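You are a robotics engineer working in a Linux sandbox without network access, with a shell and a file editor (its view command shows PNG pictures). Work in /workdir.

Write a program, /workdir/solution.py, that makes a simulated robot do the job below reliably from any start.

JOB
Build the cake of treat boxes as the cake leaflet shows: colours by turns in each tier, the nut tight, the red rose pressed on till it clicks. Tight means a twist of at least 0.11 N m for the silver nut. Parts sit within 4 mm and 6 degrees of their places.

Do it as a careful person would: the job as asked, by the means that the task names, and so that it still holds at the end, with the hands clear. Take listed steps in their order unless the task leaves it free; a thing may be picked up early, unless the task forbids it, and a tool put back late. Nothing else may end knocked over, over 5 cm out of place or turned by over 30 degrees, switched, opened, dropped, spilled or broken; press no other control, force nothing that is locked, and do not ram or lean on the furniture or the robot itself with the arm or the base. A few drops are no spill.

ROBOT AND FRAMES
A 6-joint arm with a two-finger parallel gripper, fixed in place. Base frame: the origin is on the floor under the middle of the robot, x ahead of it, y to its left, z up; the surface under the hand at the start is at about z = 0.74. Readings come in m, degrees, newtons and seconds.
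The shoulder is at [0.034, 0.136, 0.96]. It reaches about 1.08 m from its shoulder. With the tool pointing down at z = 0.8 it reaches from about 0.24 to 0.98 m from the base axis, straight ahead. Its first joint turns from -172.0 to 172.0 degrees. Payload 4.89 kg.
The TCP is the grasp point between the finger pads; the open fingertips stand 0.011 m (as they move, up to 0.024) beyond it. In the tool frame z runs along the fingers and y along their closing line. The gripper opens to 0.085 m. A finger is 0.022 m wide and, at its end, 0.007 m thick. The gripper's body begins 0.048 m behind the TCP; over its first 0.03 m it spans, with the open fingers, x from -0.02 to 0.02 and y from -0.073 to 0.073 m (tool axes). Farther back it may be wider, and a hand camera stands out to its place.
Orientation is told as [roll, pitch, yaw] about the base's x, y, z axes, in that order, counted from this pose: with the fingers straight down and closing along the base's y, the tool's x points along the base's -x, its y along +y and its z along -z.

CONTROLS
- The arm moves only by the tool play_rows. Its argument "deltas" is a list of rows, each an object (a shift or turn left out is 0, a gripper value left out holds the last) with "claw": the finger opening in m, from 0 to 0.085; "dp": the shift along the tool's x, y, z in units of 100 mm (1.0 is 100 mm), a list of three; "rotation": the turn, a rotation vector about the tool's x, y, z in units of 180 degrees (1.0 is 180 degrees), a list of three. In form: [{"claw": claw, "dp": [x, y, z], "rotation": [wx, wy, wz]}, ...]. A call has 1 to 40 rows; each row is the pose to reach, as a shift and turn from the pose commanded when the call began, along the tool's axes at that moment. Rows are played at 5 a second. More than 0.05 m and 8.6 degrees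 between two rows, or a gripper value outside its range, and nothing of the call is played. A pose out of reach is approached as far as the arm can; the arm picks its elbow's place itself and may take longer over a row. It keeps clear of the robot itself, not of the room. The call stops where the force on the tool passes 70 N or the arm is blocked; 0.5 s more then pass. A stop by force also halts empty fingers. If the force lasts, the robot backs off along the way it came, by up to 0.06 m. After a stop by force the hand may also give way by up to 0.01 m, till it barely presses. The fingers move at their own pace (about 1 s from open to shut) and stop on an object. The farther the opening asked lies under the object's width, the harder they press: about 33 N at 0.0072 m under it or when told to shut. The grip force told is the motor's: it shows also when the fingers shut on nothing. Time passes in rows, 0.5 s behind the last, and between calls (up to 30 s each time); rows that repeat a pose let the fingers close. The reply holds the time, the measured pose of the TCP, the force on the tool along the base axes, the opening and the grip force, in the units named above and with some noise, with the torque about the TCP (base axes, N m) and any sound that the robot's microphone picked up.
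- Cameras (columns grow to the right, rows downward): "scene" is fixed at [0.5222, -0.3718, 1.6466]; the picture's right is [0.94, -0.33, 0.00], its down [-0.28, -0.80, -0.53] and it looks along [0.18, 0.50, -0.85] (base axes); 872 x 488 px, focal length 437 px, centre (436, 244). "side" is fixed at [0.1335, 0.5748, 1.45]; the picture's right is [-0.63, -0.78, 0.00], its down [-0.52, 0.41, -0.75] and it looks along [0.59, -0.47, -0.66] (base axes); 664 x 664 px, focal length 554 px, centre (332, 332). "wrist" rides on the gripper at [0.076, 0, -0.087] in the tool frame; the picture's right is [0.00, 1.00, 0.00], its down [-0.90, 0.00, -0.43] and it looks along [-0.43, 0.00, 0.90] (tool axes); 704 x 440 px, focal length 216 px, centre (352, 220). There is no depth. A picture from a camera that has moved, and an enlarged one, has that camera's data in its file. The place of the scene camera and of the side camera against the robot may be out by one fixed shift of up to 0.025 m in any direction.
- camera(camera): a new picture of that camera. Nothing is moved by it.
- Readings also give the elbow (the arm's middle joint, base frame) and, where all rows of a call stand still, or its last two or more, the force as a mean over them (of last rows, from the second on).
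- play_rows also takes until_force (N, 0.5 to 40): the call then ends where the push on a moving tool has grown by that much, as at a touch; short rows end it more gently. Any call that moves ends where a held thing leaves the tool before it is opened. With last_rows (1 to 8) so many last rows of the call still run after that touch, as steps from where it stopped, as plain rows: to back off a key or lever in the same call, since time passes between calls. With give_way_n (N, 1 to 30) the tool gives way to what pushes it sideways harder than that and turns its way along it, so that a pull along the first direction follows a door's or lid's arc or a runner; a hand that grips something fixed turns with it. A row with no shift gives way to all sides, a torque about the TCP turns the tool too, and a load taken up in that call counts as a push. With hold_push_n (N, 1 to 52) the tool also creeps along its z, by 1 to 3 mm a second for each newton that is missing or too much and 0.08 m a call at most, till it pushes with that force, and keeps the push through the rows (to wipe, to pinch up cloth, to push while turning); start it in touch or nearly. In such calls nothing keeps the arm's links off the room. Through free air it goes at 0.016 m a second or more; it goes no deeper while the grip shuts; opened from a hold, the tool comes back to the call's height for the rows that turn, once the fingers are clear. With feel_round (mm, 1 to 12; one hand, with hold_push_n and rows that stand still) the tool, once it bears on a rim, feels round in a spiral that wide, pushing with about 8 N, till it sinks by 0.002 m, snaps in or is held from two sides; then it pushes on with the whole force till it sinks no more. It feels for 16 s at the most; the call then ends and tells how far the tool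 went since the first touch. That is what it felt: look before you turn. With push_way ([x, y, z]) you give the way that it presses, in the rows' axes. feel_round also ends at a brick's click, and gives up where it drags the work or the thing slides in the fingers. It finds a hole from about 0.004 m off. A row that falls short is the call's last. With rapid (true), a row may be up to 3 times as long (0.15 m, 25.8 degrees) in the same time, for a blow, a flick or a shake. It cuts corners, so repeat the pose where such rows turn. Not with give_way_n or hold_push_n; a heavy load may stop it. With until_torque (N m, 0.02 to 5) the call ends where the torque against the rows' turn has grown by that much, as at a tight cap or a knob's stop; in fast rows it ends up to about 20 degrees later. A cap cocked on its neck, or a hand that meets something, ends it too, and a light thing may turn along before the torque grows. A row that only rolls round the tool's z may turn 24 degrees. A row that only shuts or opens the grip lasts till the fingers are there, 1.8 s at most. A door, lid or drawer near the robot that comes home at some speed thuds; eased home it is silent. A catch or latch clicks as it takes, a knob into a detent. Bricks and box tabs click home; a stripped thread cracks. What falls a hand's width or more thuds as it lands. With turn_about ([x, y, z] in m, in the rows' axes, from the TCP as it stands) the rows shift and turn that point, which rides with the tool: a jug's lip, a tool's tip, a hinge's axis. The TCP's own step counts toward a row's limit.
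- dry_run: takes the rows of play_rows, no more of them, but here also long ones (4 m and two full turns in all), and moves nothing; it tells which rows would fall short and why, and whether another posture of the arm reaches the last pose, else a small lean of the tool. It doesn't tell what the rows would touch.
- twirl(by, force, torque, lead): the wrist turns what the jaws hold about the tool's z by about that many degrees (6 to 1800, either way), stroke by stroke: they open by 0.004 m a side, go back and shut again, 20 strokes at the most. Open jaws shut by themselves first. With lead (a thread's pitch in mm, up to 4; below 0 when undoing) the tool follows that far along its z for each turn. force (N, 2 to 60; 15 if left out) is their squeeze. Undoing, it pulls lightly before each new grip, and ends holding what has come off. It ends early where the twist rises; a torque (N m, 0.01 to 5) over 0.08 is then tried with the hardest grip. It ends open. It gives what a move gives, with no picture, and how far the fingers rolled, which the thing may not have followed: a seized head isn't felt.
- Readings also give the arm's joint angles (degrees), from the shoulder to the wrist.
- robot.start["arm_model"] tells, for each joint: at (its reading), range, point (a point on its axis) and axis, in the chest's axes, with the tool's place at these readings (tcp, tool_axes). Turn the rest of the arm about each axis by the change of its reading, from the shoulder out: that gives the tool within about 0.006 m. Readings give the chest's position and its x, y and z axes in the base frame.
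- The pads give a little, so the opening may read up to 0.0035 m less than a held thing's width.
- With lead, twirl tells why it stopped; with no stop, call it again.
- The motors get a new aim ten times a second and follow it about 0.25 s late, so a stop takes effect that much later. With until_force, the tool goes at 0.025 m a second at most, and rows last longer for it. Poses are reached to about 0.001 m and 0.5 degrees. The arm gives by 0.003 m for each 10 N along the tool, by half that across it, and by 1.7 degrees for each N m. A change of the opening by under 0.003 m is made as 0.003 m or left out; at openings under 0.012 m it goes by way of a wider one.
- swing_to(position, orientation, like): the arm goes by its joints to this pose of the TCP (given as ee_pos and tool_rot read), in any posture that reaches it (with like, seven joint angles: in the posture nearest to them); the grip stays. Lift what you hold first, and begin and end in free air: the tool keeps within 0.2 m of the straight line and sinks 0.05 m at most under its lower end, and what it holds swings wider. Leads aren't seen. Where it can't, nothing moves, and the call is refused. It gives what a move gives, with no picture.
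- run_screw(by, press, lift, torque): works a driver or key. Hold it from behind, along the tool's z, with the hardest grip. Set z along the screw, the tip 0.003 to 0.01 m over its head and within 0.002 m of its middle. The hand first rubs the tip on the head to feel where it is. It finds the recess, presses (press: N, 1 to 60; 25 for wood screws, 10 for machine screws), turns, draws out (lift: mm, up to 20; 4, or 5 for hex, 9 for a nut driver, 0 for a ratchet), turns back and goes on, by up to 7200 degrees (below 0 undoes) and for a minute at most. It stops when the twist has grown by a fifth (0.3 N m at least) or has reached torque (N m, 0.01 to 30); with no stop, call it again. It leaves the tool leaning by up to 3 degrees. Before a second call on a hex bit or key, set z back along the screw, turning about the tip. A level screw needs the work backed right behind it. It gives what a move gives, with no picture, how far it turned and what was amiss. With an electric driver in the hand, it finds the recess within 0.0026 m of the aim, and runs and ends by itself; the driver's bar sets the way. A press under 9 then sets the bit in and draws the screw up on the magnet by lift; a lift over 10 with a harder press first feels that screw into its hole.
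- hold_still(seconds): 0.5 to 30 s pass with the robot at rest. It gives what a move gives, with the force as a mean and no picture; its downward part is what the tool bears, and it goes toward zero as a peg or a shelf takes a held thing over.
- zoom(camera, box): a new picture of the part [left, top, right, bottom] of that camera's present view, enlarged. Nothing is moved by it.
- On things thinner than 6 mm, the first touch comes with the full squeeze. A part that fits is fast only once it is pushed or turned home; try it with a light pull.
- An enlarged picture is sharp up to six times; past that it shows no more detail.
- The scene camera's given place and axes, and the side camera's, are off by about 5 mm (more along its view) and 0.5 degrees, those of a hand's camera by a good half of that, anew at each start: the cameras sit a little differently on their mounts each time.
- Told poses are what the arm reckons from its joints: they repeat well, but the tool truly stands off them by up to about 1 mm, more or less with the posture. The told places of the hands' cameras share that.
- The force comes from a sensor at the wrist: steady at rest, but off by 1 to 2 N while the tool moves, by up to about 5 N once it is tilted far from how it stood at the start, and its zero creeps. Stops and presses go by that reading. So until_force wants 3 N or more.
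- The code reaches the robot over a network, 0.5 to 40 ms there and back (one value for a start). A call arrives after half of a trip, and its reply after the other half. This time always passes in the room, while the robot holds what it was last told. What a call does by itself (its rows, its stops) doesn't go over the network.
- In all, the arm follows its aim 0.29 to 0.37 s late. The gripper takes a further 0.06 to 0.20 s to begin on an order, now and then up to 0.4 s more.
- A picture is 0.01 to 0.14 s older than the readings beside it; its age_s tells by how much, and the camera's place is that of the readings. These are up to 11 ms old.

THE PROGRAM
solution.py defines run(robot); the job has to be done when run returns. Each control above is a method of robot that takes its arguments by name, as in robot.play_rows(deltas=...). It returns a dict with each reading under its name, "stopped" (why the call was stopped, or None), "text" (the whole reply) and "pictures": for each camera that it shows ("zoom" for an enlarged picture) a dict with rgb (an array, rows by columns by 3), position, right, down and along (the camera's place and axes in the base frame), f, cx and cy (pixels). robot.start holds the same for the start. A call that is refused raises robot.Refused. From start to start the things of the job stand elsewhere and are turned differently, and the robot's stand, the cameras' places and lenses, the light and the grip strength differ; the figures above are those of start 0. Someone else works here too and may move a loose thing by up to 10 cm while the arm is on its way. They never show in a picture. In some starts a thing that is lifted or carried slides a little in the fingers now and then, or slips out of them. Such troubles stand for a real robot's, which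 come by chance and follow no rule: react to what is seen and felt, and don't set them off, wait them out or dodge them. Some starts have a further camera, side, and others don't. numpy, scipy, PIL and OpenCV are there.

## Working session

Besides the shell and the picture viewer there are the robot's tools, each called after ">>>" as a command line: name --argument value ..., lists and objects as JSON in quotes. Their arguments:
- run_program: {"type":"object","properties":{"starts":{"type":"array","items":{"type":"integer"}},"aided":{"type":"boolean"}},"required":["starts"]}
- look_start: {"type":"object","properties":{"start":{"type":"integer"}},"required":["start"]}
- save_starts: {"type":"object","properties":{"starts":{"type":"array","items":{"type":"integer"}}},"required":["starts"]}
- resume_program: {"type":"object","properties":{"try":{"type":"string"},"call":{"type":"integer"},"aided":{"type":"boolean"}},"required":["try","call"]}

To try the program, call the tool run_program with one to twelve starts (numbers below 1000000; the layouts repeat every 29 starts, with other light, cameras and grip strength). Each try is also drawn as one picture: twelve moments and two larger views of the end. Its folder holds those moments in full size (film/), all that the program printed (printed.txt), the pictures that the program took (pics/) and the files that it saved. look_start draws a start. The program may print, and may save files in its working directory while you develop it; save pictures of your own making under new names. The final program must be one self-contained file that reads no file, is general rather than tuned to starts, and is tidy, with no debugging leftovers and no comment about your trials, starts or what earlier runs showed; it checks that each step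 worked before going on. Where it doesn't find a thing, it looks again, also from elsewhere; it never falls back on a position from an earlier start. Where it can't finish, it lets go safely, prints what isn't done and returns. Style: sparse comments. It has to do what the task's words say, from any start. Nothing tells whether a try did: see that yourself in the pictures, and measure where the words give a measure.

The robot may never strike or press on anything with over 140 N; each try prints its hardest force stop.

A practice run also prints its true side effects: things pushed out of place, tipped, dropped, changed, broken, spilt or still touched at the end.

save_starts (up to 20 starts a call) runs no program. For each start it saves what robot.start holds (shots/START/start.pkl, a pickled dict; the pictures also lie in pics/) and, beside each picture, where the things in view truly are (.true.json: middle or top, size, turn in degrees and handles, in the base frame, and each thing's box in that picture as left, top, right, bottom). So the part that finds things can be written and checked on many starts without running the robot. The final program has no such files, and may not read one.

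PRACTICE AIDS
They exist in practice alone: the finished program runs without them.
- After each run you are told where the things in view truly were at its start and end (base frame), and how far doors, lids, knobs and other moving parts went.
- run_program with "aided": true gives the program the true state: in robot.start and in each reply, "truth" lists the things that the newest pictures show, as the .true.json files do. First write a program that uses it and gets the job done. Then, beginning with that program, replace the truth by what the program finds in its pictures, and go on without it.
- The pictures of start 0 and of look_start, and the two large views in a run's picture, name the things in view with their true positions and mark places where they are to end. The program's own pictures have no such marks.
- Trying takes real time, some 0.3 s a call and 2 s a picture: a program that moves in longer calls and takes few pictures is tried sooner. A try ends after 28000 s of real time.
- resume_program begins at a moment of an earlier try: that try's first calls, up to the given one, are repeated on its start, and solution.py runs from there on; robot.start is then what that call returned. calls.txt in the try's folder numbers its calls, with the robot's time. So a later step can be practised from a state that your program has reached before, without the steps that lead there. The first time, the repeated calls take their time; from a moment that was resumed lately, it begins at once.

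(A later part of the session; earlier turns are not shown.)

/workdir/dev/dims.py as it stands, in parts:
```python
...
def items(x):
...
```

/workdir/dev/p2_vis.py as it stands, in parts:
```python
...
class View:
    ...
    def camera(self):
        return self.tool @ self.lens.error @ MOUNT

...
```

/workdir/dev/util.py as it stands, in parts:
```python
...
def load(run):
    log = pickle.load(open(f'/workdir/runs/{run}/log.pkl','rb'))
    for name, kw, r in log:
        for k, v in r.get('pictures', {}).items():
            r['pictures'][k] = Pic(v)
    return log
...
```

View /workdir/runs/029_start87/film.png

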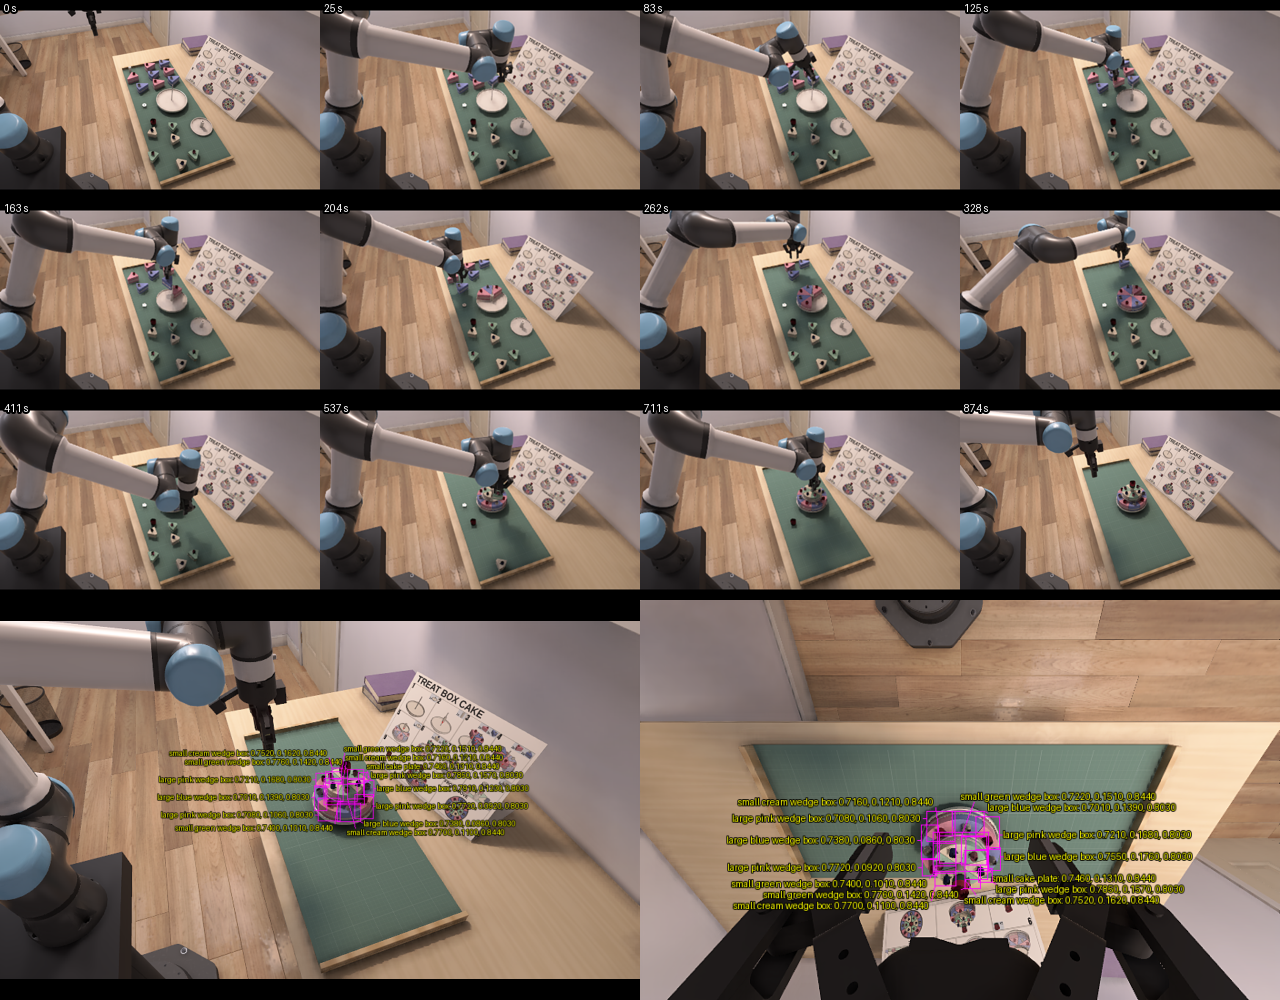

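```bash
cd /workdir && cat > dev/t_wr.py <<'E'
import pickle,sys,glob
import numpy as np
for d in sorted(glob.glob(f'runs/{sys.argv[1]}_start*')):
    log=pickle.load(open(d+'/log.pkl','rb'))
    idx=[i for i,(n,k,r) in enumerate(log) if n=='twirl']
    print('==',d)
    for i in range(idx[-1],min(idx[-1]+16,len(log))):
        n,k,r=log[i]
        if n not in('twirl','play_rows'): break
        print(i,n,len(k.get('deltas',[])),'yaw',r['tool_rot'][2],'M',r['moment'],'F',r['contact_force'],'w',r['width'],r['gripper_force'],r.get('heard',''))
        if n=='twirl': print('   ',r['text'][:420].replace('\n',' | '))
E
python3 dev/t_wr.py 029 | cut -c1-460
```

```text
== runs/029_start68
350 twirl 0 yaw -20.9 M [0.22, -0.01, -0.01] F [-0.1, -1.5, 0.9] w 0.0351 0.2 
    clock: 836.0 | ee_pos: [0.7977, 0.0308, 0.8953] | tool_rot: [-0.3, -0.1, -20.9] | contact_force: [-0.1, -1.5, 0.9] | mean force: [-0.08, -1.58, 1.02] | moment: [0.22, -0.01, -0.01] | width: 0.0351 | gripper_force: 0.2 | joint angles: [-8.0, 38.7, 0.0, 74.4, 113.1, 90.3, 12.9] | elbow: [0.3241, -0.0299, 1.292] | chest position: [-0.0001, -0.0, 0.9601] | chest axes: [[1.0, 0.0, 0.0], [0.0, 1.0, 0.0], [0.0, 0.0, 1.0]] | fingers rolled: 349.0 | s
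351 play_rows 3 yaw -8.0 M [0.1, 0.12, -0.01] F [0.8, -0.8, 0.3] w 0.0351 0.0 
352 play_rows 1 yaw -8.0 M [0.11, 0.05, -0.01] F [0.3, -0.9, 0.2] w 0.0237 38.7 
353 play_rows 1 yaw -11.6 M [0.26, 0.03, 0.12] F [0.1, -2.1, 0.9] w 0.0237 38.7 
354 play_rows 1 yaw -15.7 M [0.16, -0.04, 0.13] F [-0.4, -1.5, 0.7] w 0.0237 38.8 
355 play_rows 1 yaw -19.5 M [0.19, 0.04, 0.15] F [0.1, -2.0, 0.2] w 0.0237 38.3 
356 play_rows 1 yaw -23.5 M [-0.02, 0.06, 0.21] F [0.2, -0.8, 0.9] w 0.0237 38.7 
357 play_rows 1 yaw -27.5 M [0.17, 0.02, 0.18] F [-0.1, -1.6, 1.1] w 0.0237 38.3 
358 play_rows 1 yaw -28.0 M [0.18, -0.02, 0.01] F [-0.2, -1.3, 0.3] w 0.0356 0.1 
359 play_rows 4 yaw -8.3 M [0.1, 0.03, -0.01] F [0.2, -0.8, 0.5] w 0.0356 0.0 
360 play_rows 4 yaw -7.8 M [0.15, -0.04, 0.0] F [-0.4, -1.1, 0.7] w 0.0356 0.1 
361 play_rows 16 yaw -79.8 M [0.25, 0.0, 0.03] F [-0.1, -2.0, -0.4] w 0.0853 0.1 
== runs/029_start71
376 twirl 0 yaw -18.9 M [-0.01, 0.09, -0.01] F [0.6, 0.0, 1.0] w 0.0352 0.1 
    clock: 894.0 | ee_pos: [0.7971, 0.0303, 0.8968] | tool_rot: [-0.3, 0.2, -18.9] | contact_force: [0.6, 0.0, 1.0] | mean force: [0.71, -0.1, 1.04] | moment: [-0.01, 0.09, -0.01] | width: 0.0352 | gripper_force: 0.1 | joint angles: [-8.0, 38.7, 0.0, 74.2, 112.6, 90.3, 10.9] | elbow: [0.324, -0.03, 1.2921] | chest position: [-0.0, -0.0, 0.9601] | chest axes: [[1.0, 0.0, 0.0], [0.0, 1.0, 0.0], [0.0, 0.0, 1.0]] | fingers rolled: 352.0 | strokes: 5 | 
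377 play_rows 3 yaw -7.8 M [-0.04, 0.0, 0.0] F [-0.1, 0.2, 0.0] w 0.0352 0.1 
378 play_rows 1 yaw -7.8 M [-0.08, 0.0, -0.01] F [-0.2, -0.4, 0.3] w 0.0236 36.0 
379 play_rows 1 yaw -11.8 M [-0.08, 0.07, 0.08] F [0.3, 0.4, 0.3] w 0.0236 36.0 
380 play_rows 1 yaw -15.8 M [-0.01, -0.04, 0.1] F [-0.4, 0.1, 0.3] w 0.0236 35.4 
381 play_rows 1 yaw -19.9 M [-0.06, 0.06, 0.12] F [0.4, 0.4, 0.5] w 0.0236 35.6 
382 play_rows 1 yaw -23.5 M [-0.02, 0.09, 0.15] F [0.6, 0.2, 0.8] w 0.0236 35.8 
383 play_rows 1 yaw -27.6 M [-0.03, 0.1, 0.22] F [0.7, 0.2, 0.2] w 0.0236 35.7 
384 play_rows 1 yaw -31.6 M [-0.03, 0.08, 0.16] F [0.4, 0.3, 0.8] w 0.0236 35.8 
385 play_rows 1 yaw -32.2 M [0.02, 0.1, -0.02] F [0.5, -0.1, 0.4] w 0.0356 0.0 
386 play_rows 5 yaw -7.5 M [-0.01, 0.02, -0.01] F [0.1, 0.0, 0.9] w 0.0356 0.0 
387 play_rows 4 yaw -8.1 M [0.02, 0.05, -0.03] F [0.4, -0.2, 0.2] w 0.0356 0.0 
388 play_rows 16 yaw -80.1 M [-0.03, 0.07, -0.05] F [0.5, 0.4, 0.9] w 0.0852 0.2 
== runs/029_start74
350 twirl 0 yaw -9.9 M [-0.02, -0.07, -0.03] F [-0.4, 0.1, -0.2] w 0.0351 0.1 
    clock: 813.8 | ee_pos: [0.6971, 0.0804, 0.8957] | tool_rot: [-0.4, -0.1, -9.9] | contact_force: [-0.4, 0.1, -0.2] | mean force: [-0.22, 0.13, -0.26] | moment: [-0.02, -0.07, -0.03] | width: 0.0351 | gripper_force: 0.1 | joint angles: [-4.7, 26.8, 0.0, 94.1, 121.1, 90.4, 5.2] | elbow: [0.252, -0.0089, 1.3389] | chest position: [0.0001, -0.0, 0.9599] | chest axes: [[1.0, 0.0, 0.0], [0.0, 1.0, 0.0], [0.0, 0.0, 1.0]] | fingers rolled: 352.0 | str
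351 play_rows 2 yaw -4.6 M [0.0, -0.04, -0.03] F [-0.2, 0.0, -0.2] w 0.0351 0.0 
352 play_rows 1 yaw -4.6 M [-0.12, -0.04, -0.04] F [-0.1, 0.0, -0.4] w 0.0235 22.3 
353 play_rows 1 yaw -8.7 M [0.04, 0.0, 0.06] F [0.1, -0.3, -0.3] w 0.0232 21.6 
354 play_rows 1 yaw -12.4 M [0.0, -0.02, 0.07] F [-0.1, 0.1, -0.1] w 0.0232 22.1 
355 play_rows 1 yaw -16.4 M [0.01, -0.02, 0.09] F [0.1, -0.1, -0.4] w 0.0227 21.5 
356 play_rows 1 yaw -20.1 M [0.0, -0.06, 0.11] F [-0.3, -0.5, -0.3] w 0.0227 22.1 
357 play_rows 1 yaw -24.2 M [0.03, -0.07, 0.15] F [-0.3, -0.1, -0.4] w 0.0232 22.0 
358 play_rows 1 yaw -28.3 M [0.03, -0.05, 0.17] F [-0.6, -0.3, 0.2] w 0.0232 21.9 
359 play_rows 1 yaw -32.2 M [-0.12, 0.01, 0.21] F [-0.1, -0.1, -0.2] w 0.0232 21.9 
360 play_rows 1 yaw -32.7 M [-0.02, -0.05, -0.02] F [-0.2, 0.0, -0.3] w 0.0356 0.1 
361 play_rows 5 yaw -4.7 M [0.02, -0.04, -0.02] F [-0.1, 0.0, -0.1] w 0.0356 0.1 
362 play_rows 4 yaw -4.7 M [0.02, -0.07, -0.03] F [-0.4, 0.0, -0.6] w 0.0351 0.1 
363 play_rows 17 yaw -80.1 M [0.1, -0.01, 0.0] F [0.1, -0.6, -0.6] w 0.0853 0.0 
== runs/029_start75
355 twirl 0 yaw -2.7 M [-0.02, -0.08, 0.01] F [-0.7, 0.1, -0.4] w 0.0352 0.0 
    clock: 847.9 | ee_pos: [0.6968, 0.1299, 0.896] | tool_rot: [-0.3, 0.5, -2.7] | contact_force: [-0.7, 0.1, -0.4] | mean force: [-0.69, 0.04, -0.44] | moment: [-0.02, -0.08, 0.01] | width: 0.0352 | gripper_force: 0.0 | joint angles: [-0.3, 28.0, 0.0, 92.1, 119.5, 90.3, 2.5] | elbow: [0.2589, 0.0059, 1.3351] | chest position: [-0.0, 0.0, 0.9599] | chest axes: [[1.0, 0.0, 0.0], [0.0, 1.0, 0.0], [0.0, 0.0, 1.0]] | fingers rolled: 349.0 | strokes: 
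356 play_rows 2 yaw -0.7 M [-0.04, -0.04, 0.0] F [-0.4, 0.2, -0.4] w 0.0352 0.0 
357 play_rows 1 yaw -0.7 M [-0.05, -0.02, 0.0] F [-0.1, 0.5, -0.3] w 0.0232 23.1 
358 play_rows 1 yaw -4.4 M [-0.02, -0.05, 0.11] F [-0.5, 0.1, -0.4] w 0.0232 23.0 
359 play_rows 1 yaw -8.4 M [-0.06, -0.1, 0.15] F [-0.9, 0.2, -0.4] w 0.0228 22.8 
360 play_rows 1 yaw -12.4 M [-0.05, -0.09, 0.16] F [-0.6, 0.3, -0.3] w 0.0228 23.4 
361 play_rows 1 yaw -16.4 M [-0.04, -0.04, 0.18] F [-0.2, 0.4, -0.5] w 0.0232 23.1 
362 play_rows 1 yaw -16.4 M [-0.04, -0.07, 0.0] F [-0.7, 0.2, -0.4] w 0.0352 0.1 
363 play_rows 4 yaw -0.9 M [-0.05, -0.04, 0.01] F [-0.4, 0.3, -0.5] w 0.0352 0.0 
364 play_rows 4 yaw -0.4 M [-0.04, -0.05, -0.01] F [-0.5, 0.2, -0.6] w 0.0352 0.0 
365 play_rows 17 yaw -80.0 M [-0.11, -0.02, 0.0] F [-0.2, 0.5, -0.8] w 0.0851 0.1 
== runs/029_start76
344 twirl 0 yaw -9.2 M [-0.03, -0.01, 0.01] F [-0.1, 0.2, -0.7] w 0.0356 0.1 
    clock: 818.0 | ee_pos: [0.6969, 0.08, 0.8954] | tool_rot: [-0.7, 0.1, -9.2] | contact_force: [-0.1, 0.2, -0.7] | mean force: [-0.13, 0.37, -0.78] | moment: [-0.03, -0.01, 0.01] | width: 0.0356 | gripper_force: 0.1 | joint angles: [-4.6, 26.9, 0.0, 93.9, 120.7, 90.7, 4.6] | elbow: [0.2528, -0.009, 1.3391] | chest position: [0.0, 0.0002, 0.96] | chest axes: [[1.0, 0.0, 0.0], [0.0, 1.0, 0.0], [0.0, 0.0, 1.0]] | fingers rolled: 352.0 | strokes: 5
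345 play_rows 2 yaw -4.8 M [-0.03, -0.03, 0.0] F [-0.3, 0.1, -1.1] w 0.0356 0.2 
346 play_rows 1 yaw -4.8 M [-0.05, -0.02, 0.01] F [-0.5, -1.6, -1.3] w 0.0236 34.9 
347 play_rows 1 yaw -8.6 M [-0.02, -0.03, 0.12] F [-0.2, -0.3, -0.9] w 0.0236 35.3 
348 play_rows 1 yaw -12.6 M [-0.03, 0.0, 0.12] F [-0.2, 0.0, -0.7] w 0.0236 34.9 
349 play_rows 1 yaw -16.3 M [-0.04, 0.03, 0.15] F [0.1, 0.2, -1.1] w 0.0236 34.9 
350 play_rows 1 yaw -20.2 M [0.0, -0.07, 0.18] F [-0.5, -0.2, -0.9] w 0.0236 34.8 
351 play_rows 1 yaw -24.3 M [-0.07, -0.03, 0.24] F [-0.4, 0.4, -0.3] w 0.0236 34.1 
352 play_rows 1 yaw -24.8 M [-0.06, -0.05, 0.0] F [-0.5, 0.3, -0.6] w 0.0352 0.0 
353 play_rows 4 yaw -4.6 M [-0.03, -0.05, 0.0] F [-0.5, 0.1, -1.3] w 0.0352 0.1 
354 play_rows 4 yaw -4.7 M [-0.12, -0.08, 0.0] F [-0.7, 0.8, -1.6] w 0.0352 0.1 
355 play_rows 17 yaw -80.3 M [-0.01, -0.08, 0.0] F [-0.5, -0.4, -1.3] w 0.0852 0.2 
== runs/029_start77
349 twirl 0 yaw -7.8 M [-0.04, 0.03, -0.01] F [0.0, 0.2, -0.6] w 0.0353 0.1 
    clock: 794.1 | ee_pos: [0.6465, 0.1301, 0.8953] | tool_rot: [0.3, 0.3, -7.8] | contact_force: [0.0, 0.2, -0.6] | mean force: [-0.04, 0.26, -0.46] | moment: [-0.04, 0.03, -0.01] | width: 0.0353 | gripper_force: 0.1 | joint angles: [-0.5, 22.0, 0.0, 101.4, 123.2, 89.7, 7.2] | elbow: [0.2202, 0.0061, 1.3541] | chest position: [-0.0001, 0.0001, 0.96] | chest axes: [[1.0, 0.0, 0.0], [0.0, 1.0, 0.0], [0.0, 0.0, 1.0]] | fingers rolled: 355.0 | strok
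350 play_rows 3 yaw -0.1 M [-0.03, -0.05, -0.03] F [-0.3, 0.3, -0.5] w 0.0353 0.0 
351 play_rows 1 yaw -0.1 M [-0.03, -0.04, -0.02] F [-0.1, 3.1, -0.2] w 0.0236 35.1 
352 play_rows 1 yaw -4.3 M [0.04, 0.0, 0.08] F [-0.1, 0.2, -0.3] w 0.0236 35.1 
353 play_rows 1 yaw -8.0 M [-0.03, -0.02, 0.1] F [-0.3, -0.2, 0.1] w 0.0236 34.6 
354 play_rows 1 yaw -12.2 M [-0.04, 0.02, 0.15] F [-0.3, -0.5, -0.3] w 0.0236 35.1 
355 play_rows 1 yaw -16.1 M [0.0, 0.04, 0.05] F [-0.1, -0.5, -0.1] w 0.0232 34.8 
356 play_rows 1 yaw -19.9 M [-0.01, 0.03, 0.11] F [0.0, 0.2, 0.1] w 0.0232 35.0 
357 play_rows 1 yaw -23.9 M [-0.15, 0.02, 0.14] F [0.1, 0.2, -0.1] w 0.0232 34.6 
358 play_rows 1 yaw -27.7 M [0.04, 0.02, 0.18] F [-0.1, -0.3, 0.2] w 0.0228 35.0 
359 play_rows 1 yaw -28.3 M [0.01, 0.0, -0.03] F [-0.1, 0.0, -0.2] w 0.0361 0.1 
360 play_rows 5 yaw -0.3 M [-0.04, 0.02, -0.01] F [0.1, 0.4, -0.2] w 0.0361 0.1 
361 play_rows 4 yaw -0.4 M [0.0, 0.02, -0.01] F [0.0, 0.0, -0.1] w 0.0361 0.1 
362 play_rows 17 yaw -80.0 M [-0.03, 0.09, -0.06] F [0.5, 0.1, 0.2] w 0.0851 0.1 
== runs/029_start87
351 twirl 0 yaw -3.2 M [0.03, 0.02, 0.02] F [0.0, -0.1, 0.1] w 0.0351 0.1 
    clock: 809.8 | ee_pos: [0.7477, 0.13, 0.8955] | tool_rot: [0.0, 0.4, -3.2] | contact_force: [0.0, -0.1, 0.1] | mean force: [-0.22, -0.01, 0.11] | moment: [0.03, 0.02, 0.02] | width: 0.0351 | gripper_force: 0.1 | joint angles: [-0.3, 34.0, 0.0, 82.4, 116.0, 89.9, 2.8] | elbow: [0.2967, 0.0061, 1.3121] | chest position: [0.0, -0.0, 0.9598] | chest axes: [[1.0, 0.0, 0.0], [0.0, 1.0, 0.0], [0.0, 0.0, 1.0]] | fingers rolled: 353.0 | strokes: 5 | sto
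352 play_rows 2 yaw -0.2 M [-0.03, -0.01, 0.02] F [-0.1, 0.3, -0.1] w 0.0351 0.0 
353 play_rows 1 yaw -0.2 M [0.02, 0.03, 0.01] F [0.0, 0.1, 0.2] w 0.0231 29.1 
354 play_rows 1 yaw -4.2 M [-0.06, 0.05, 0.11] F [2.0, -3.5, 0.0] w 0.0231 29.5 
355 play_rows 1 yaw -8.0 M [-0.08, 0.02, 0.13] F [-1.3, -2.5, 0.3] w 0.0231 30.0 
356 play_rows 1 yaw -12.0 M [0.01, -0.01, 0.14] F [0.0, -0.8, 0.2] w 0.0229 29.6 
357 play_rows 1 yaw -16.1 M [0.0, 0.0, 0.16] F [-1.5, -2.6, 0.5] w 0.0229 29.7 
358 play_rows 1 yaw -20.0 M [0.06, 0.03, 0.14] F [-1.8, -3.0, 0.5] w 0.0231 29.5 
359 play_rows 1 yaw -24.1 M [-0.05, 0.0, 0.11] F [-0.2, 0.0, 0.2] w 0.0231 30.0 
360 play_rows 1 yaw -28.0 M [0.04, 0.05, 0.22] F [0.1, -0.1, 0.0] w 0.0231 30.0 
361 play_rows 1 yaw -31.9 M [-0.1, 0.01, 0.2] F [-0.6, -0.1, -0.2] w 0.0231 29.8 
362 play_rows 1 yaw -35.7 M [-0.09, 0.06, 0.16] F [-1.2, 0.4, -0.1] w 0.0231 29.6 
363 play_rows 1 yaw -40.0 M [0.09, -0.09, 0.23] F [-0.1, 0.1, -0.4] w 0.0231 29.8 
364 play_rows 1 yaw -40.3 M [-0.01, 0.01, 0.02] F [0.0, 0.1, -0.1] w 0.0351 0.1 
365 play_rows 7 yaw 0.0 M [0.03, -0.01, 0.01] F [-0.1, -0.2, 0.3] w 0.0351 0.1 
366 play_rows 4 yaw -0.6 M [0.05, 0.01, 0.03] F [0.0, -0.2, -0.2] w 0.0351 0.1 
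== runs/029_start90
355 twirl 0 yaw -12.9 M [0.04, 0.12, 0.01] F [1.0, -0.2, 0.0] w 0.0351 0.0 
    clock: 841.9 | ee_pos: [0.647, 0.0797, 0.8959] | tool_rot: [0.4, -0.2, -12.9] | contact_force: [1.0, -0.2, 0.0] | mean force: [0.82, -0.33, -0.04] | moment: [0.04, 0.12, 0.01] | width: 0.0351 | gripper_force: 0.0 | joint angles: [-5.5, 20.8, 0.0, 103.3, 124.4, 89.7, 7.4] | elbow: [0.2112, -0.0071, 1.357] | chest position: [0.0, -0.0, 0.9601] | chest axes: [[1.0, 0.0, 0.0], [0.0, 1.0, 0.0], [0.0, 0.0, 1.0]] | fingers rolled: 351.0 | strokes: 5
356 play_rows 3 yaw -4.9 M [0.07, 0.06, -0.01] F [0.3, -0.3, -0.2] w 0.0351 0.1 
357 play_rows 1 yaw -4.9 M [0.05, 0.07, -0.01] F [0.3, -0.3, 0.2] w 0.0238 36.0 
358 play_rows 1 yaw -8.9 M [0.06, -0.02, 0.06] F [-0.3, -0.4, -0.5] w 0.0238 36.0 
359 play_rows 1 yaw -12.9 M [0.04, 0.06, 0.04] F [0.5, -0.6, 0.0] w 0.023 35.8 
360 play_rows 1 yaw -16.9 M [0.1, 0.0, 0.09] F [-0.3, -1.2, 0.3] w 0.023 35.6 
361 play_rows 1 yaw -20.8 M [-0.04, 0.01, 0.12] F [0.3, 0.1, 0.2] w 0.023 36.1 
362 play_rows 1 yaw -25.0 M [0.1, -0.04, 0.19] F [-0.4, -0.6, 0.4] w 0.0226 35.5 
363 play_rows 1 yaw -28.7 M [-0.03, 0.01, 0.18] F [0.2, -0.1, -0.5] w 0.0226 35.8 
364 play_rows 1 yaw -32.6 M [0.07, 0.01, 0.25] F [0.0, -0.5, -0.4] w 0.023 35.9 
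365 play_rows 1 yaw -33.1 M [0.04, -0.01, 0.0] F [0.0, -0.3, -0.4] w 0.0359 0.1 
366 play_rows 5 yaw -4.9 M [0.02, 0.09, -0.01] F [0.6, 0.1, -0.7] w 0.0359 0.0 
367 play_rows 4 yaw -5.4 M [0.13, 0.03, 0.0] F [0.2, -0.5, -0.3] w 0.0359 0.1 
368 play_rows 17 yaw -80.2 M [0.08, -0.07, 0.01] F [-0.6, -0.9, -1.4] w 0.085 0.1 
```

```bash
cd /workdir && ls shots | head -3; f=$(ls shots/0/pics/*scene*.true.json shots/0/*.true.json 2>/dev/null | head -1); echo $f; python3 -c "
import json,sys
t=json.load(open('$f'))
print(type(t), t.keys() if isinstance(t,dict) else len(t))
for x in (t if isinstance(t,list) else t.get('things',[])): print({k:v for k,v in x.items() if k!='box'})
" | cut -c1-220; tail -5 runs/029_start87/calls.txt | cut -c1-200
```

```text
0
1
10
shots/0/pics/000_scene.true.json
<class 'dict'> dict_keys(['time_s', 'things'])
{'name': 'cake column', 'centre': [0.586, 0.489, 0.771], 'size': [0.018, 0.018, 0.043], 'yaw': 150.0, 'tilt': 0, 'foot_top_z': [0.75, 0.793]}
{'name': 'small cake plate', 'centre': [0.832, -0.075, 0.775], 'size': [0.112, 0.112, 0.05], 'yaw': -81.0, 'tilt': 0, 'foot_top_z': [0.75, 0.8], 'handles': [[0.832, -0.075, 0.788]]}
{'name': 'large blue wedge box', 'centre': [0.828, 0.293, 0.777], 'size': [0.073, 0.062, 0.055], 'yaw': -173.0, 'tilt': 0, 'foot_top_z': [0.75, 0.805], 'handles': [[0.806, 0.29, 0.798]]}
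{'name': 'large pink wedge box', 'centre': [0.724, 0.291, 0.777], 'size': [0.073, 0.062, 0.055], 'yaw': 171.0, 'tilt': 0, 'foot_top_z': [0.75, 0.805], 'handles': [[0.702, 0.294, 0.798]]}
{'name': 'large blue wedge box', 'centre': [0.62, 0.292, 0.777], 'size': [0.073, 0.062, 0.055], 'yaw': -177.0, 'tilt': 0, 'foot_top_z': [0.75, 0.805], 'handles': [[0.598, 0.291, 0.798]]}
{'name': 'large pink wedge box', 'centre': [0.828, 0.383, 0.777], 'size': [0.073, 0.062, 0.055], 'yaw': 176.0, 'tilt': 0, 'foot_top_z': [0.75, 0.805], 'handles': [[0.806, 0.385, 0.798]]}
{'name': 'large blue wedge box', 'centre': [0.724, 0.385, 0.777], 'size': [0.073, 0.062, 0.055], 'yaw': -170.0, 'tilt': 0, 'foot_top_z': [0.75, 0.805], 'handles': [[0.702, 0.382, 0.798]]}
{'name': 'large pink wedge box', 'centre': [0.577, 0.396, 0.777], 'size': [0.073, 0.062, 0.055], 'yaw': 31.0, 'tilt': 0, 'foot_top_z': [0.75, 0.805], 'handles': [[0.596, 0.407, 0.798]]}
{'name': 'large blue wedge box', 'centre': [0.828, 0.475, 0.777], 'size': [0.073, 0.062, 0.055], 'yaw': 171.0, 'tilt': 0, 'foot_top_z': [0.75, 0.805], 'handles': [[0.806, 0.478, 0.798]]}
{'name': 'large pink wedge box', 'centre': [0.724, 0.476, 0.777], 'size': [0.073, 0.062, 0.055], 'yaw': -177.0, 'tilt': 0, 'foot_top_z': [0.75, 0.805], 'handles': [[0.702, 0.475, 0.798]]}
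{'name': 'small green wedge box', 'centre': [0.69, -0.035, 0.772], 'size': [0.042, 0.051, 0.045], 'yaw': -173.0, 'tilt': 0, 'foot_top_z': [0.75, 0.795], 'handles': [[0.682, -0.036, 0.788]]}
{'name': 'small cream wedge box', 'centre': [0.671, -0.106, 0.772], 'size': [0.042, 0.051, 0.045], 'yaw': 163.0, 'tilt': 0, 'foot_top_z': [0.75, 0.795], 'handles': [[0.663, -0.104, 0.788]]}
{'name': 'small green wedge box', 'centre': [0.721, -0.211, 0.772], 'size': [0.042, 0.051, 0.045], 'yaw': 83.0, 'tilt': 0, 'foot_top_z': [0.75, 0.795], 'handles': [[0.722, -0.203, 0.788]]}
{'name': 'small cream wedge box', 'centre': [0.583, -0.039, 0.772], 'size': [0.042, 0.051, 0.045], 'yaw': 118.0, 'tilt': 0, 'foot_top_z': [0.75, 0.795], 'handles': [[0.579, -0.031, 0.788]]}
{'name': 'small green wedge box', 'centre': [0.543, -0.157, 0.772], 'size': [0.042, 0.051, 0.045], 'yaw': 63.0, 'tilt': 0, 'foot_top_z': [0.75, 0.795], 'handles': [[0.546, -0.149, 0.788]]}
{'name': 'small cream wedge box', 'centre': [0.647, -0.226, 0.772], 'size': [0.042, 0.051, 0.045], 'yaw': -61.0, 'tilt': 0, 'foot_top_z': [0.75, 0.795], 'handles': [[0.652, -0.234, 0.788]]}
385 862.8 s play_rows
386 866.5 s play_rows
387 868.6 s play_rows
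388 870.0 s play_rows
389 873.5 s play_rows
```

```bash
cd /workdir && cp solution.py dev/dev_029.py && sed -n 345,366p runs/029_start87/calls.txt && cat > solution.py <<'E'
def run(robot):
    print(robot.start["ee_pos"], robot.start["tool_rot"], robot.start["width"])
    robot.camera(camera="scene")
E
```

```text
345 644.7 s play_rows
346 647.5 s play_rows
347 710.7 s twirl
348 711.7 s play_rows
349 773.1 s twirl
350 774.1 s play_rows
351 809.8 s twirl
352 810.8 s play_rows
353 812.1 s play_rows
354 812.9 s play_rows
355 813.7 s play_rows
356 814.5 s play_rows
357 815.4 s play_rows
358 816.2 s play_rows
359 817.9 s play_rows
360 818.7 s play_rows
361 819.5 s play_rows
362 820.4 s play_rows
363 821.2 s play_rows
364 823.1 s play_rows
365 825.1 s play_rows
366 826.5 s play_rows
```

>>> resume_program --try "029_start87" --call 352

```text
start 87: the program ran to its end; ended at 811 s after 1 calls; force stops 0; side effects: none; picture: runs/030_start87/film.png
truly, at the start (base frame, m): cake column middle [0.586, 0.489, 0.771], turned 150.0 degrees; small cake plate middle [0.832, -0.075, 0.775], turned -81.0 degrees; large blue wedge box middle [0.828, 0.293, 0.777], turned -173.0 degrees; large pink wedge box middle [0.724, 0.291, 0.777], turned 171.0 degrees; large blue wedge box middle [0.62, 0.293, 0.777], turned -177.0 degrees; large pink wedge box middle [0.828, 0.384, 0.777], turned 176.0 degrees; large blue wedge box middle [0.724, 0.386, 0.777], turned -170.0 degrees; large pink wedge box middle [0.577, 0.396, 0.777], turned 31.0 degrees; large blue wedge box middle [0.828, 0.475, 0.777], turned 171.0 degrees; large pink wedge box middle [0.724, 0.477, 0.777], turned -177.0 degrees; small green wedge box middle [0.69, -0.034, 0.772],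 turned -173.0 degrees; small cream wedge box middle [0.671, -0.106, 0.772], turned 163.0 degrees; small green wedge box middle [0.721, -0.211, 0.772], turned 83.0 degrees; small cream wedge box middle [0.583, -0.039, 0.772], turned 118.0 degrees; small green wedge box middle [0.543, -0.157, 0.772], turned 63.0 degrees; small cream wedge box middle [0.647, -0.226, 0.772], turned -61.0 degrees
truly, at the end (base frame, m): cake column middle [0.746, 0.13, 0.797], turned 121.0 degrees; small cake plate middle [0.746, 0.13, 0.844], turned -72.0 degrees; large blue wedge box middle [0.747, 0.176, 0.803], turned 89.0 degrees; large pink wedge box middle [0.78, 0.163, 0.803], turned 44.0 degrees; large blue wedge box middle [0.7, 0.13, 0.803], turned 180.0 degrees; large pink wedge box middle [0.714, 0.162, 0.803], turned 135.0 degrees; large blue wedge box middle [0.747, 0.084, 0.803], turned -91.0 degrees; large pink wedge box middle [0.714, 0.098, 0.803], turned -135.0 degrees; large blue wedge box middle [0.792, 0.131, 0.803], turned 0.0 degrees; large pink wedge box middle [0.779, 0.097, 0.803], turned -45.0 degrees; small green wedge box middle [0.773, 0.147, 0.844], turned 30.0 degrees; small cream wedge box middle [0.719, 0.115, 0.844], turned -150.0 degrees; small green wedge box middle [0.746, 0.099, 0.844], turned -90.0 degrees; small cream wedge box middle [0.746, 0.161, 0.844], turned 90.0 degrees; small green wedge box middle [0.719, 0.145, 0.844], turned 150.0 degrees; small cream wedge box middle [0.774, 0.114, 0.844], turned -31.0 degrees
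[0.7475, 0.1302, 0.8969] [-0.1, 0.0, -0.2] 0.0351
```

```bash
cd /workdir && cat > solution.py <<'E'
PUSH = 0.0015
def run(robot):
    def show(tag, r):
        print(tag, r["ee_pos"], r["tool_rot"][2], "M", r["moment"], "F", r["contact_force"], r["width"], r.get("heard", ""), r["stopped"])
    show("grip", robot.play_rows(deltas=[{"claw": 0.0}]))
    show("push", robot.play_rows(deltas=[{"dp": [0, 0, PUSH * 10]}]))
    for i in range(7):
        show(i, robot.play_rows(deltas=[{"rotation": [0, 0, 4 / 180]}]))
    show("open", robot.play_rows(deltas=[{"claw": 0.036}]))
    robot.camera(camera="scene")
E
```

```text
(no output)
```

>>> resume_program --try "029_start87" --call 352

```text
start 87: the program ran to its end; ended at 820 s after 11 calls; force stops 0; side effects: none; picture: runs/031_start87/film.png
truly, at the start (base frame, m): cake column middle [0.586, 0.489, 0.771], turned 150.0 degrees; small cake plate middle [0.832, -0.075, 0.775], turned -81.0 degrees; large blue wedge box middle [0.828, 0.293, 0.777], turned -173.0 degrees; large pink wedge box middle [0.724, 0.291, 0.777], turned 171.0 degrees; large blue wedge box middle [0.62, 0.293, 0.777], turned -177.0 degrees; large pink wedge box middle [0.828, 0.384, 0.777], turned 176.0 degrees; large blue wedge box middle [0.724, 0.386, 0.777], turned -170.0 degrees; large pink wedge box middle [0.577, 0.396, 0.777], turned 31.0 degrees; large blue wedge box middle [0.828, 0.475, 0.777], turned 171.0 degrees; large pink wedge box middle [0.724, 0.477, 0.777], turned -177.0 degrees; small green wedge box middle [0.69, -0.034, 0.772], turned -173.0 degrees; small cream wedge box middle [0.671, -0.106, 0.772], turned 163.0 degrees; small green wedge box middle [0.721, -0.211, 0.772], turned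 83.0 degrees; small cream wedge box middle [0.583, -0.039, 0.772], turned 118.0 degrees; small green wedge box middle [0.543, -0.157, 0.772], turned 63.0 degrees; small cream wedge box middle [0.647, -0.226, 0.772], turned -61.0 degrees
truly, at the end (base frame, m): small cake plate middle [0.746, 0.13, 0.844], turned -73.0 degrees; large blue wedge box middle [0.747, 0.176, 0.803], turned 89.0 degrees; large pink wedge box middle [0.78, 0.163, 0.803], turned 44.0 degrees; large blue wedge box middle [0.7, 0.13, 0.803], turned 180.0 degrees; large pink wedge box middle [0.714, 0.162, 0.803], turned 134.0 degrees; large blue wedge box middle [0.746, 0.085, 0.803], turned -91.0 degrees; large pink wedge box middle [0.714, 0.098, 0.803], turned -135.0 degrees; large blue wedge box middle [0.792, 0.131, 0.803], turned 0.0 degrees; large pink wedge box middle [0.779, 0.097, 0.803], turned -46.0 degrees; small green wedge box middle [0.773, 0.147, 0.844], turned 29.0 degrees; small cream wedge box middle [0.719, 0.115, 0.844], turned -151.0 degrees; small green wedge box middle [0.746, 0.099, 0.844], turned -90.0 degrees; small cream wedge box middle [0.746, 0.162, 0.844], turned 89.0 degrees; small green wedge box middle [0.719, 0.145, 0.844], turned 149.0 degrees; small cream wedge box middle [0.773, 0.114, 0.844], turned -31.0 degrees; silver nut middle [0.747, 0.13, 0.875], turned -9.0 degrees
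grip [0.7475, 0.13, 0.8969] -0.2 M [-0.1, 0.01, 0.02] F [0.1, -0.5, 0.7] 0.0231  None
push [0.7476, 0.1301, 0.8969] -0.2 M [-0.02, 0.04, 0.02] F [-1.5, -2.7, 2.5] 0.0231  None
0 [0.7475, 0.1301, 0.8969] -4.0 M [-0.12, -0.02, 0.11] F [2.4, -0.6, 2.0] 0.0231  None
1 [0.7476, 0.1301, 0.8969] -8.1 M [-0.04, 0.06, 0.14] F [0.2, -1.3, 2.8] 0.0231  None
2 [0.7474, 0.1301, 0.8968] -12.1 M [-0.07, 0.0, 0.14] F [0.0, -0.7, 2.8] 0.0229  None
3 [0.7476, 0.1301, 0.8968] -15.9 M [-0.1, 0.06, 0.18] F [-0.8, -2.5, 3.0] 0.0229  None
4 [0.7475, 0.1301, 0.8967] -19.9 M [0.1, 0.04, 0.21] F [0.3, -0.8, 3.3] 0.0231  None
5 [0.7476, 0.1301, 0.8966] -23.8 M [0.0, 0.06, 0.22] F [-0.5, -2.7, 2.9] 0.0231  None
6 [0.7474, 0.1301, 0.8965] -27.9 M [-0.12, -0.05, 0.25] F [-1.2, -2.7, 3.1] 0.0231  None
open [0.7474, 0.1301, 0.8965] -27.9 M [-0.03, 0.0, 0.03] F [0.0, 0.2, 0.0] 0.0364  None
```

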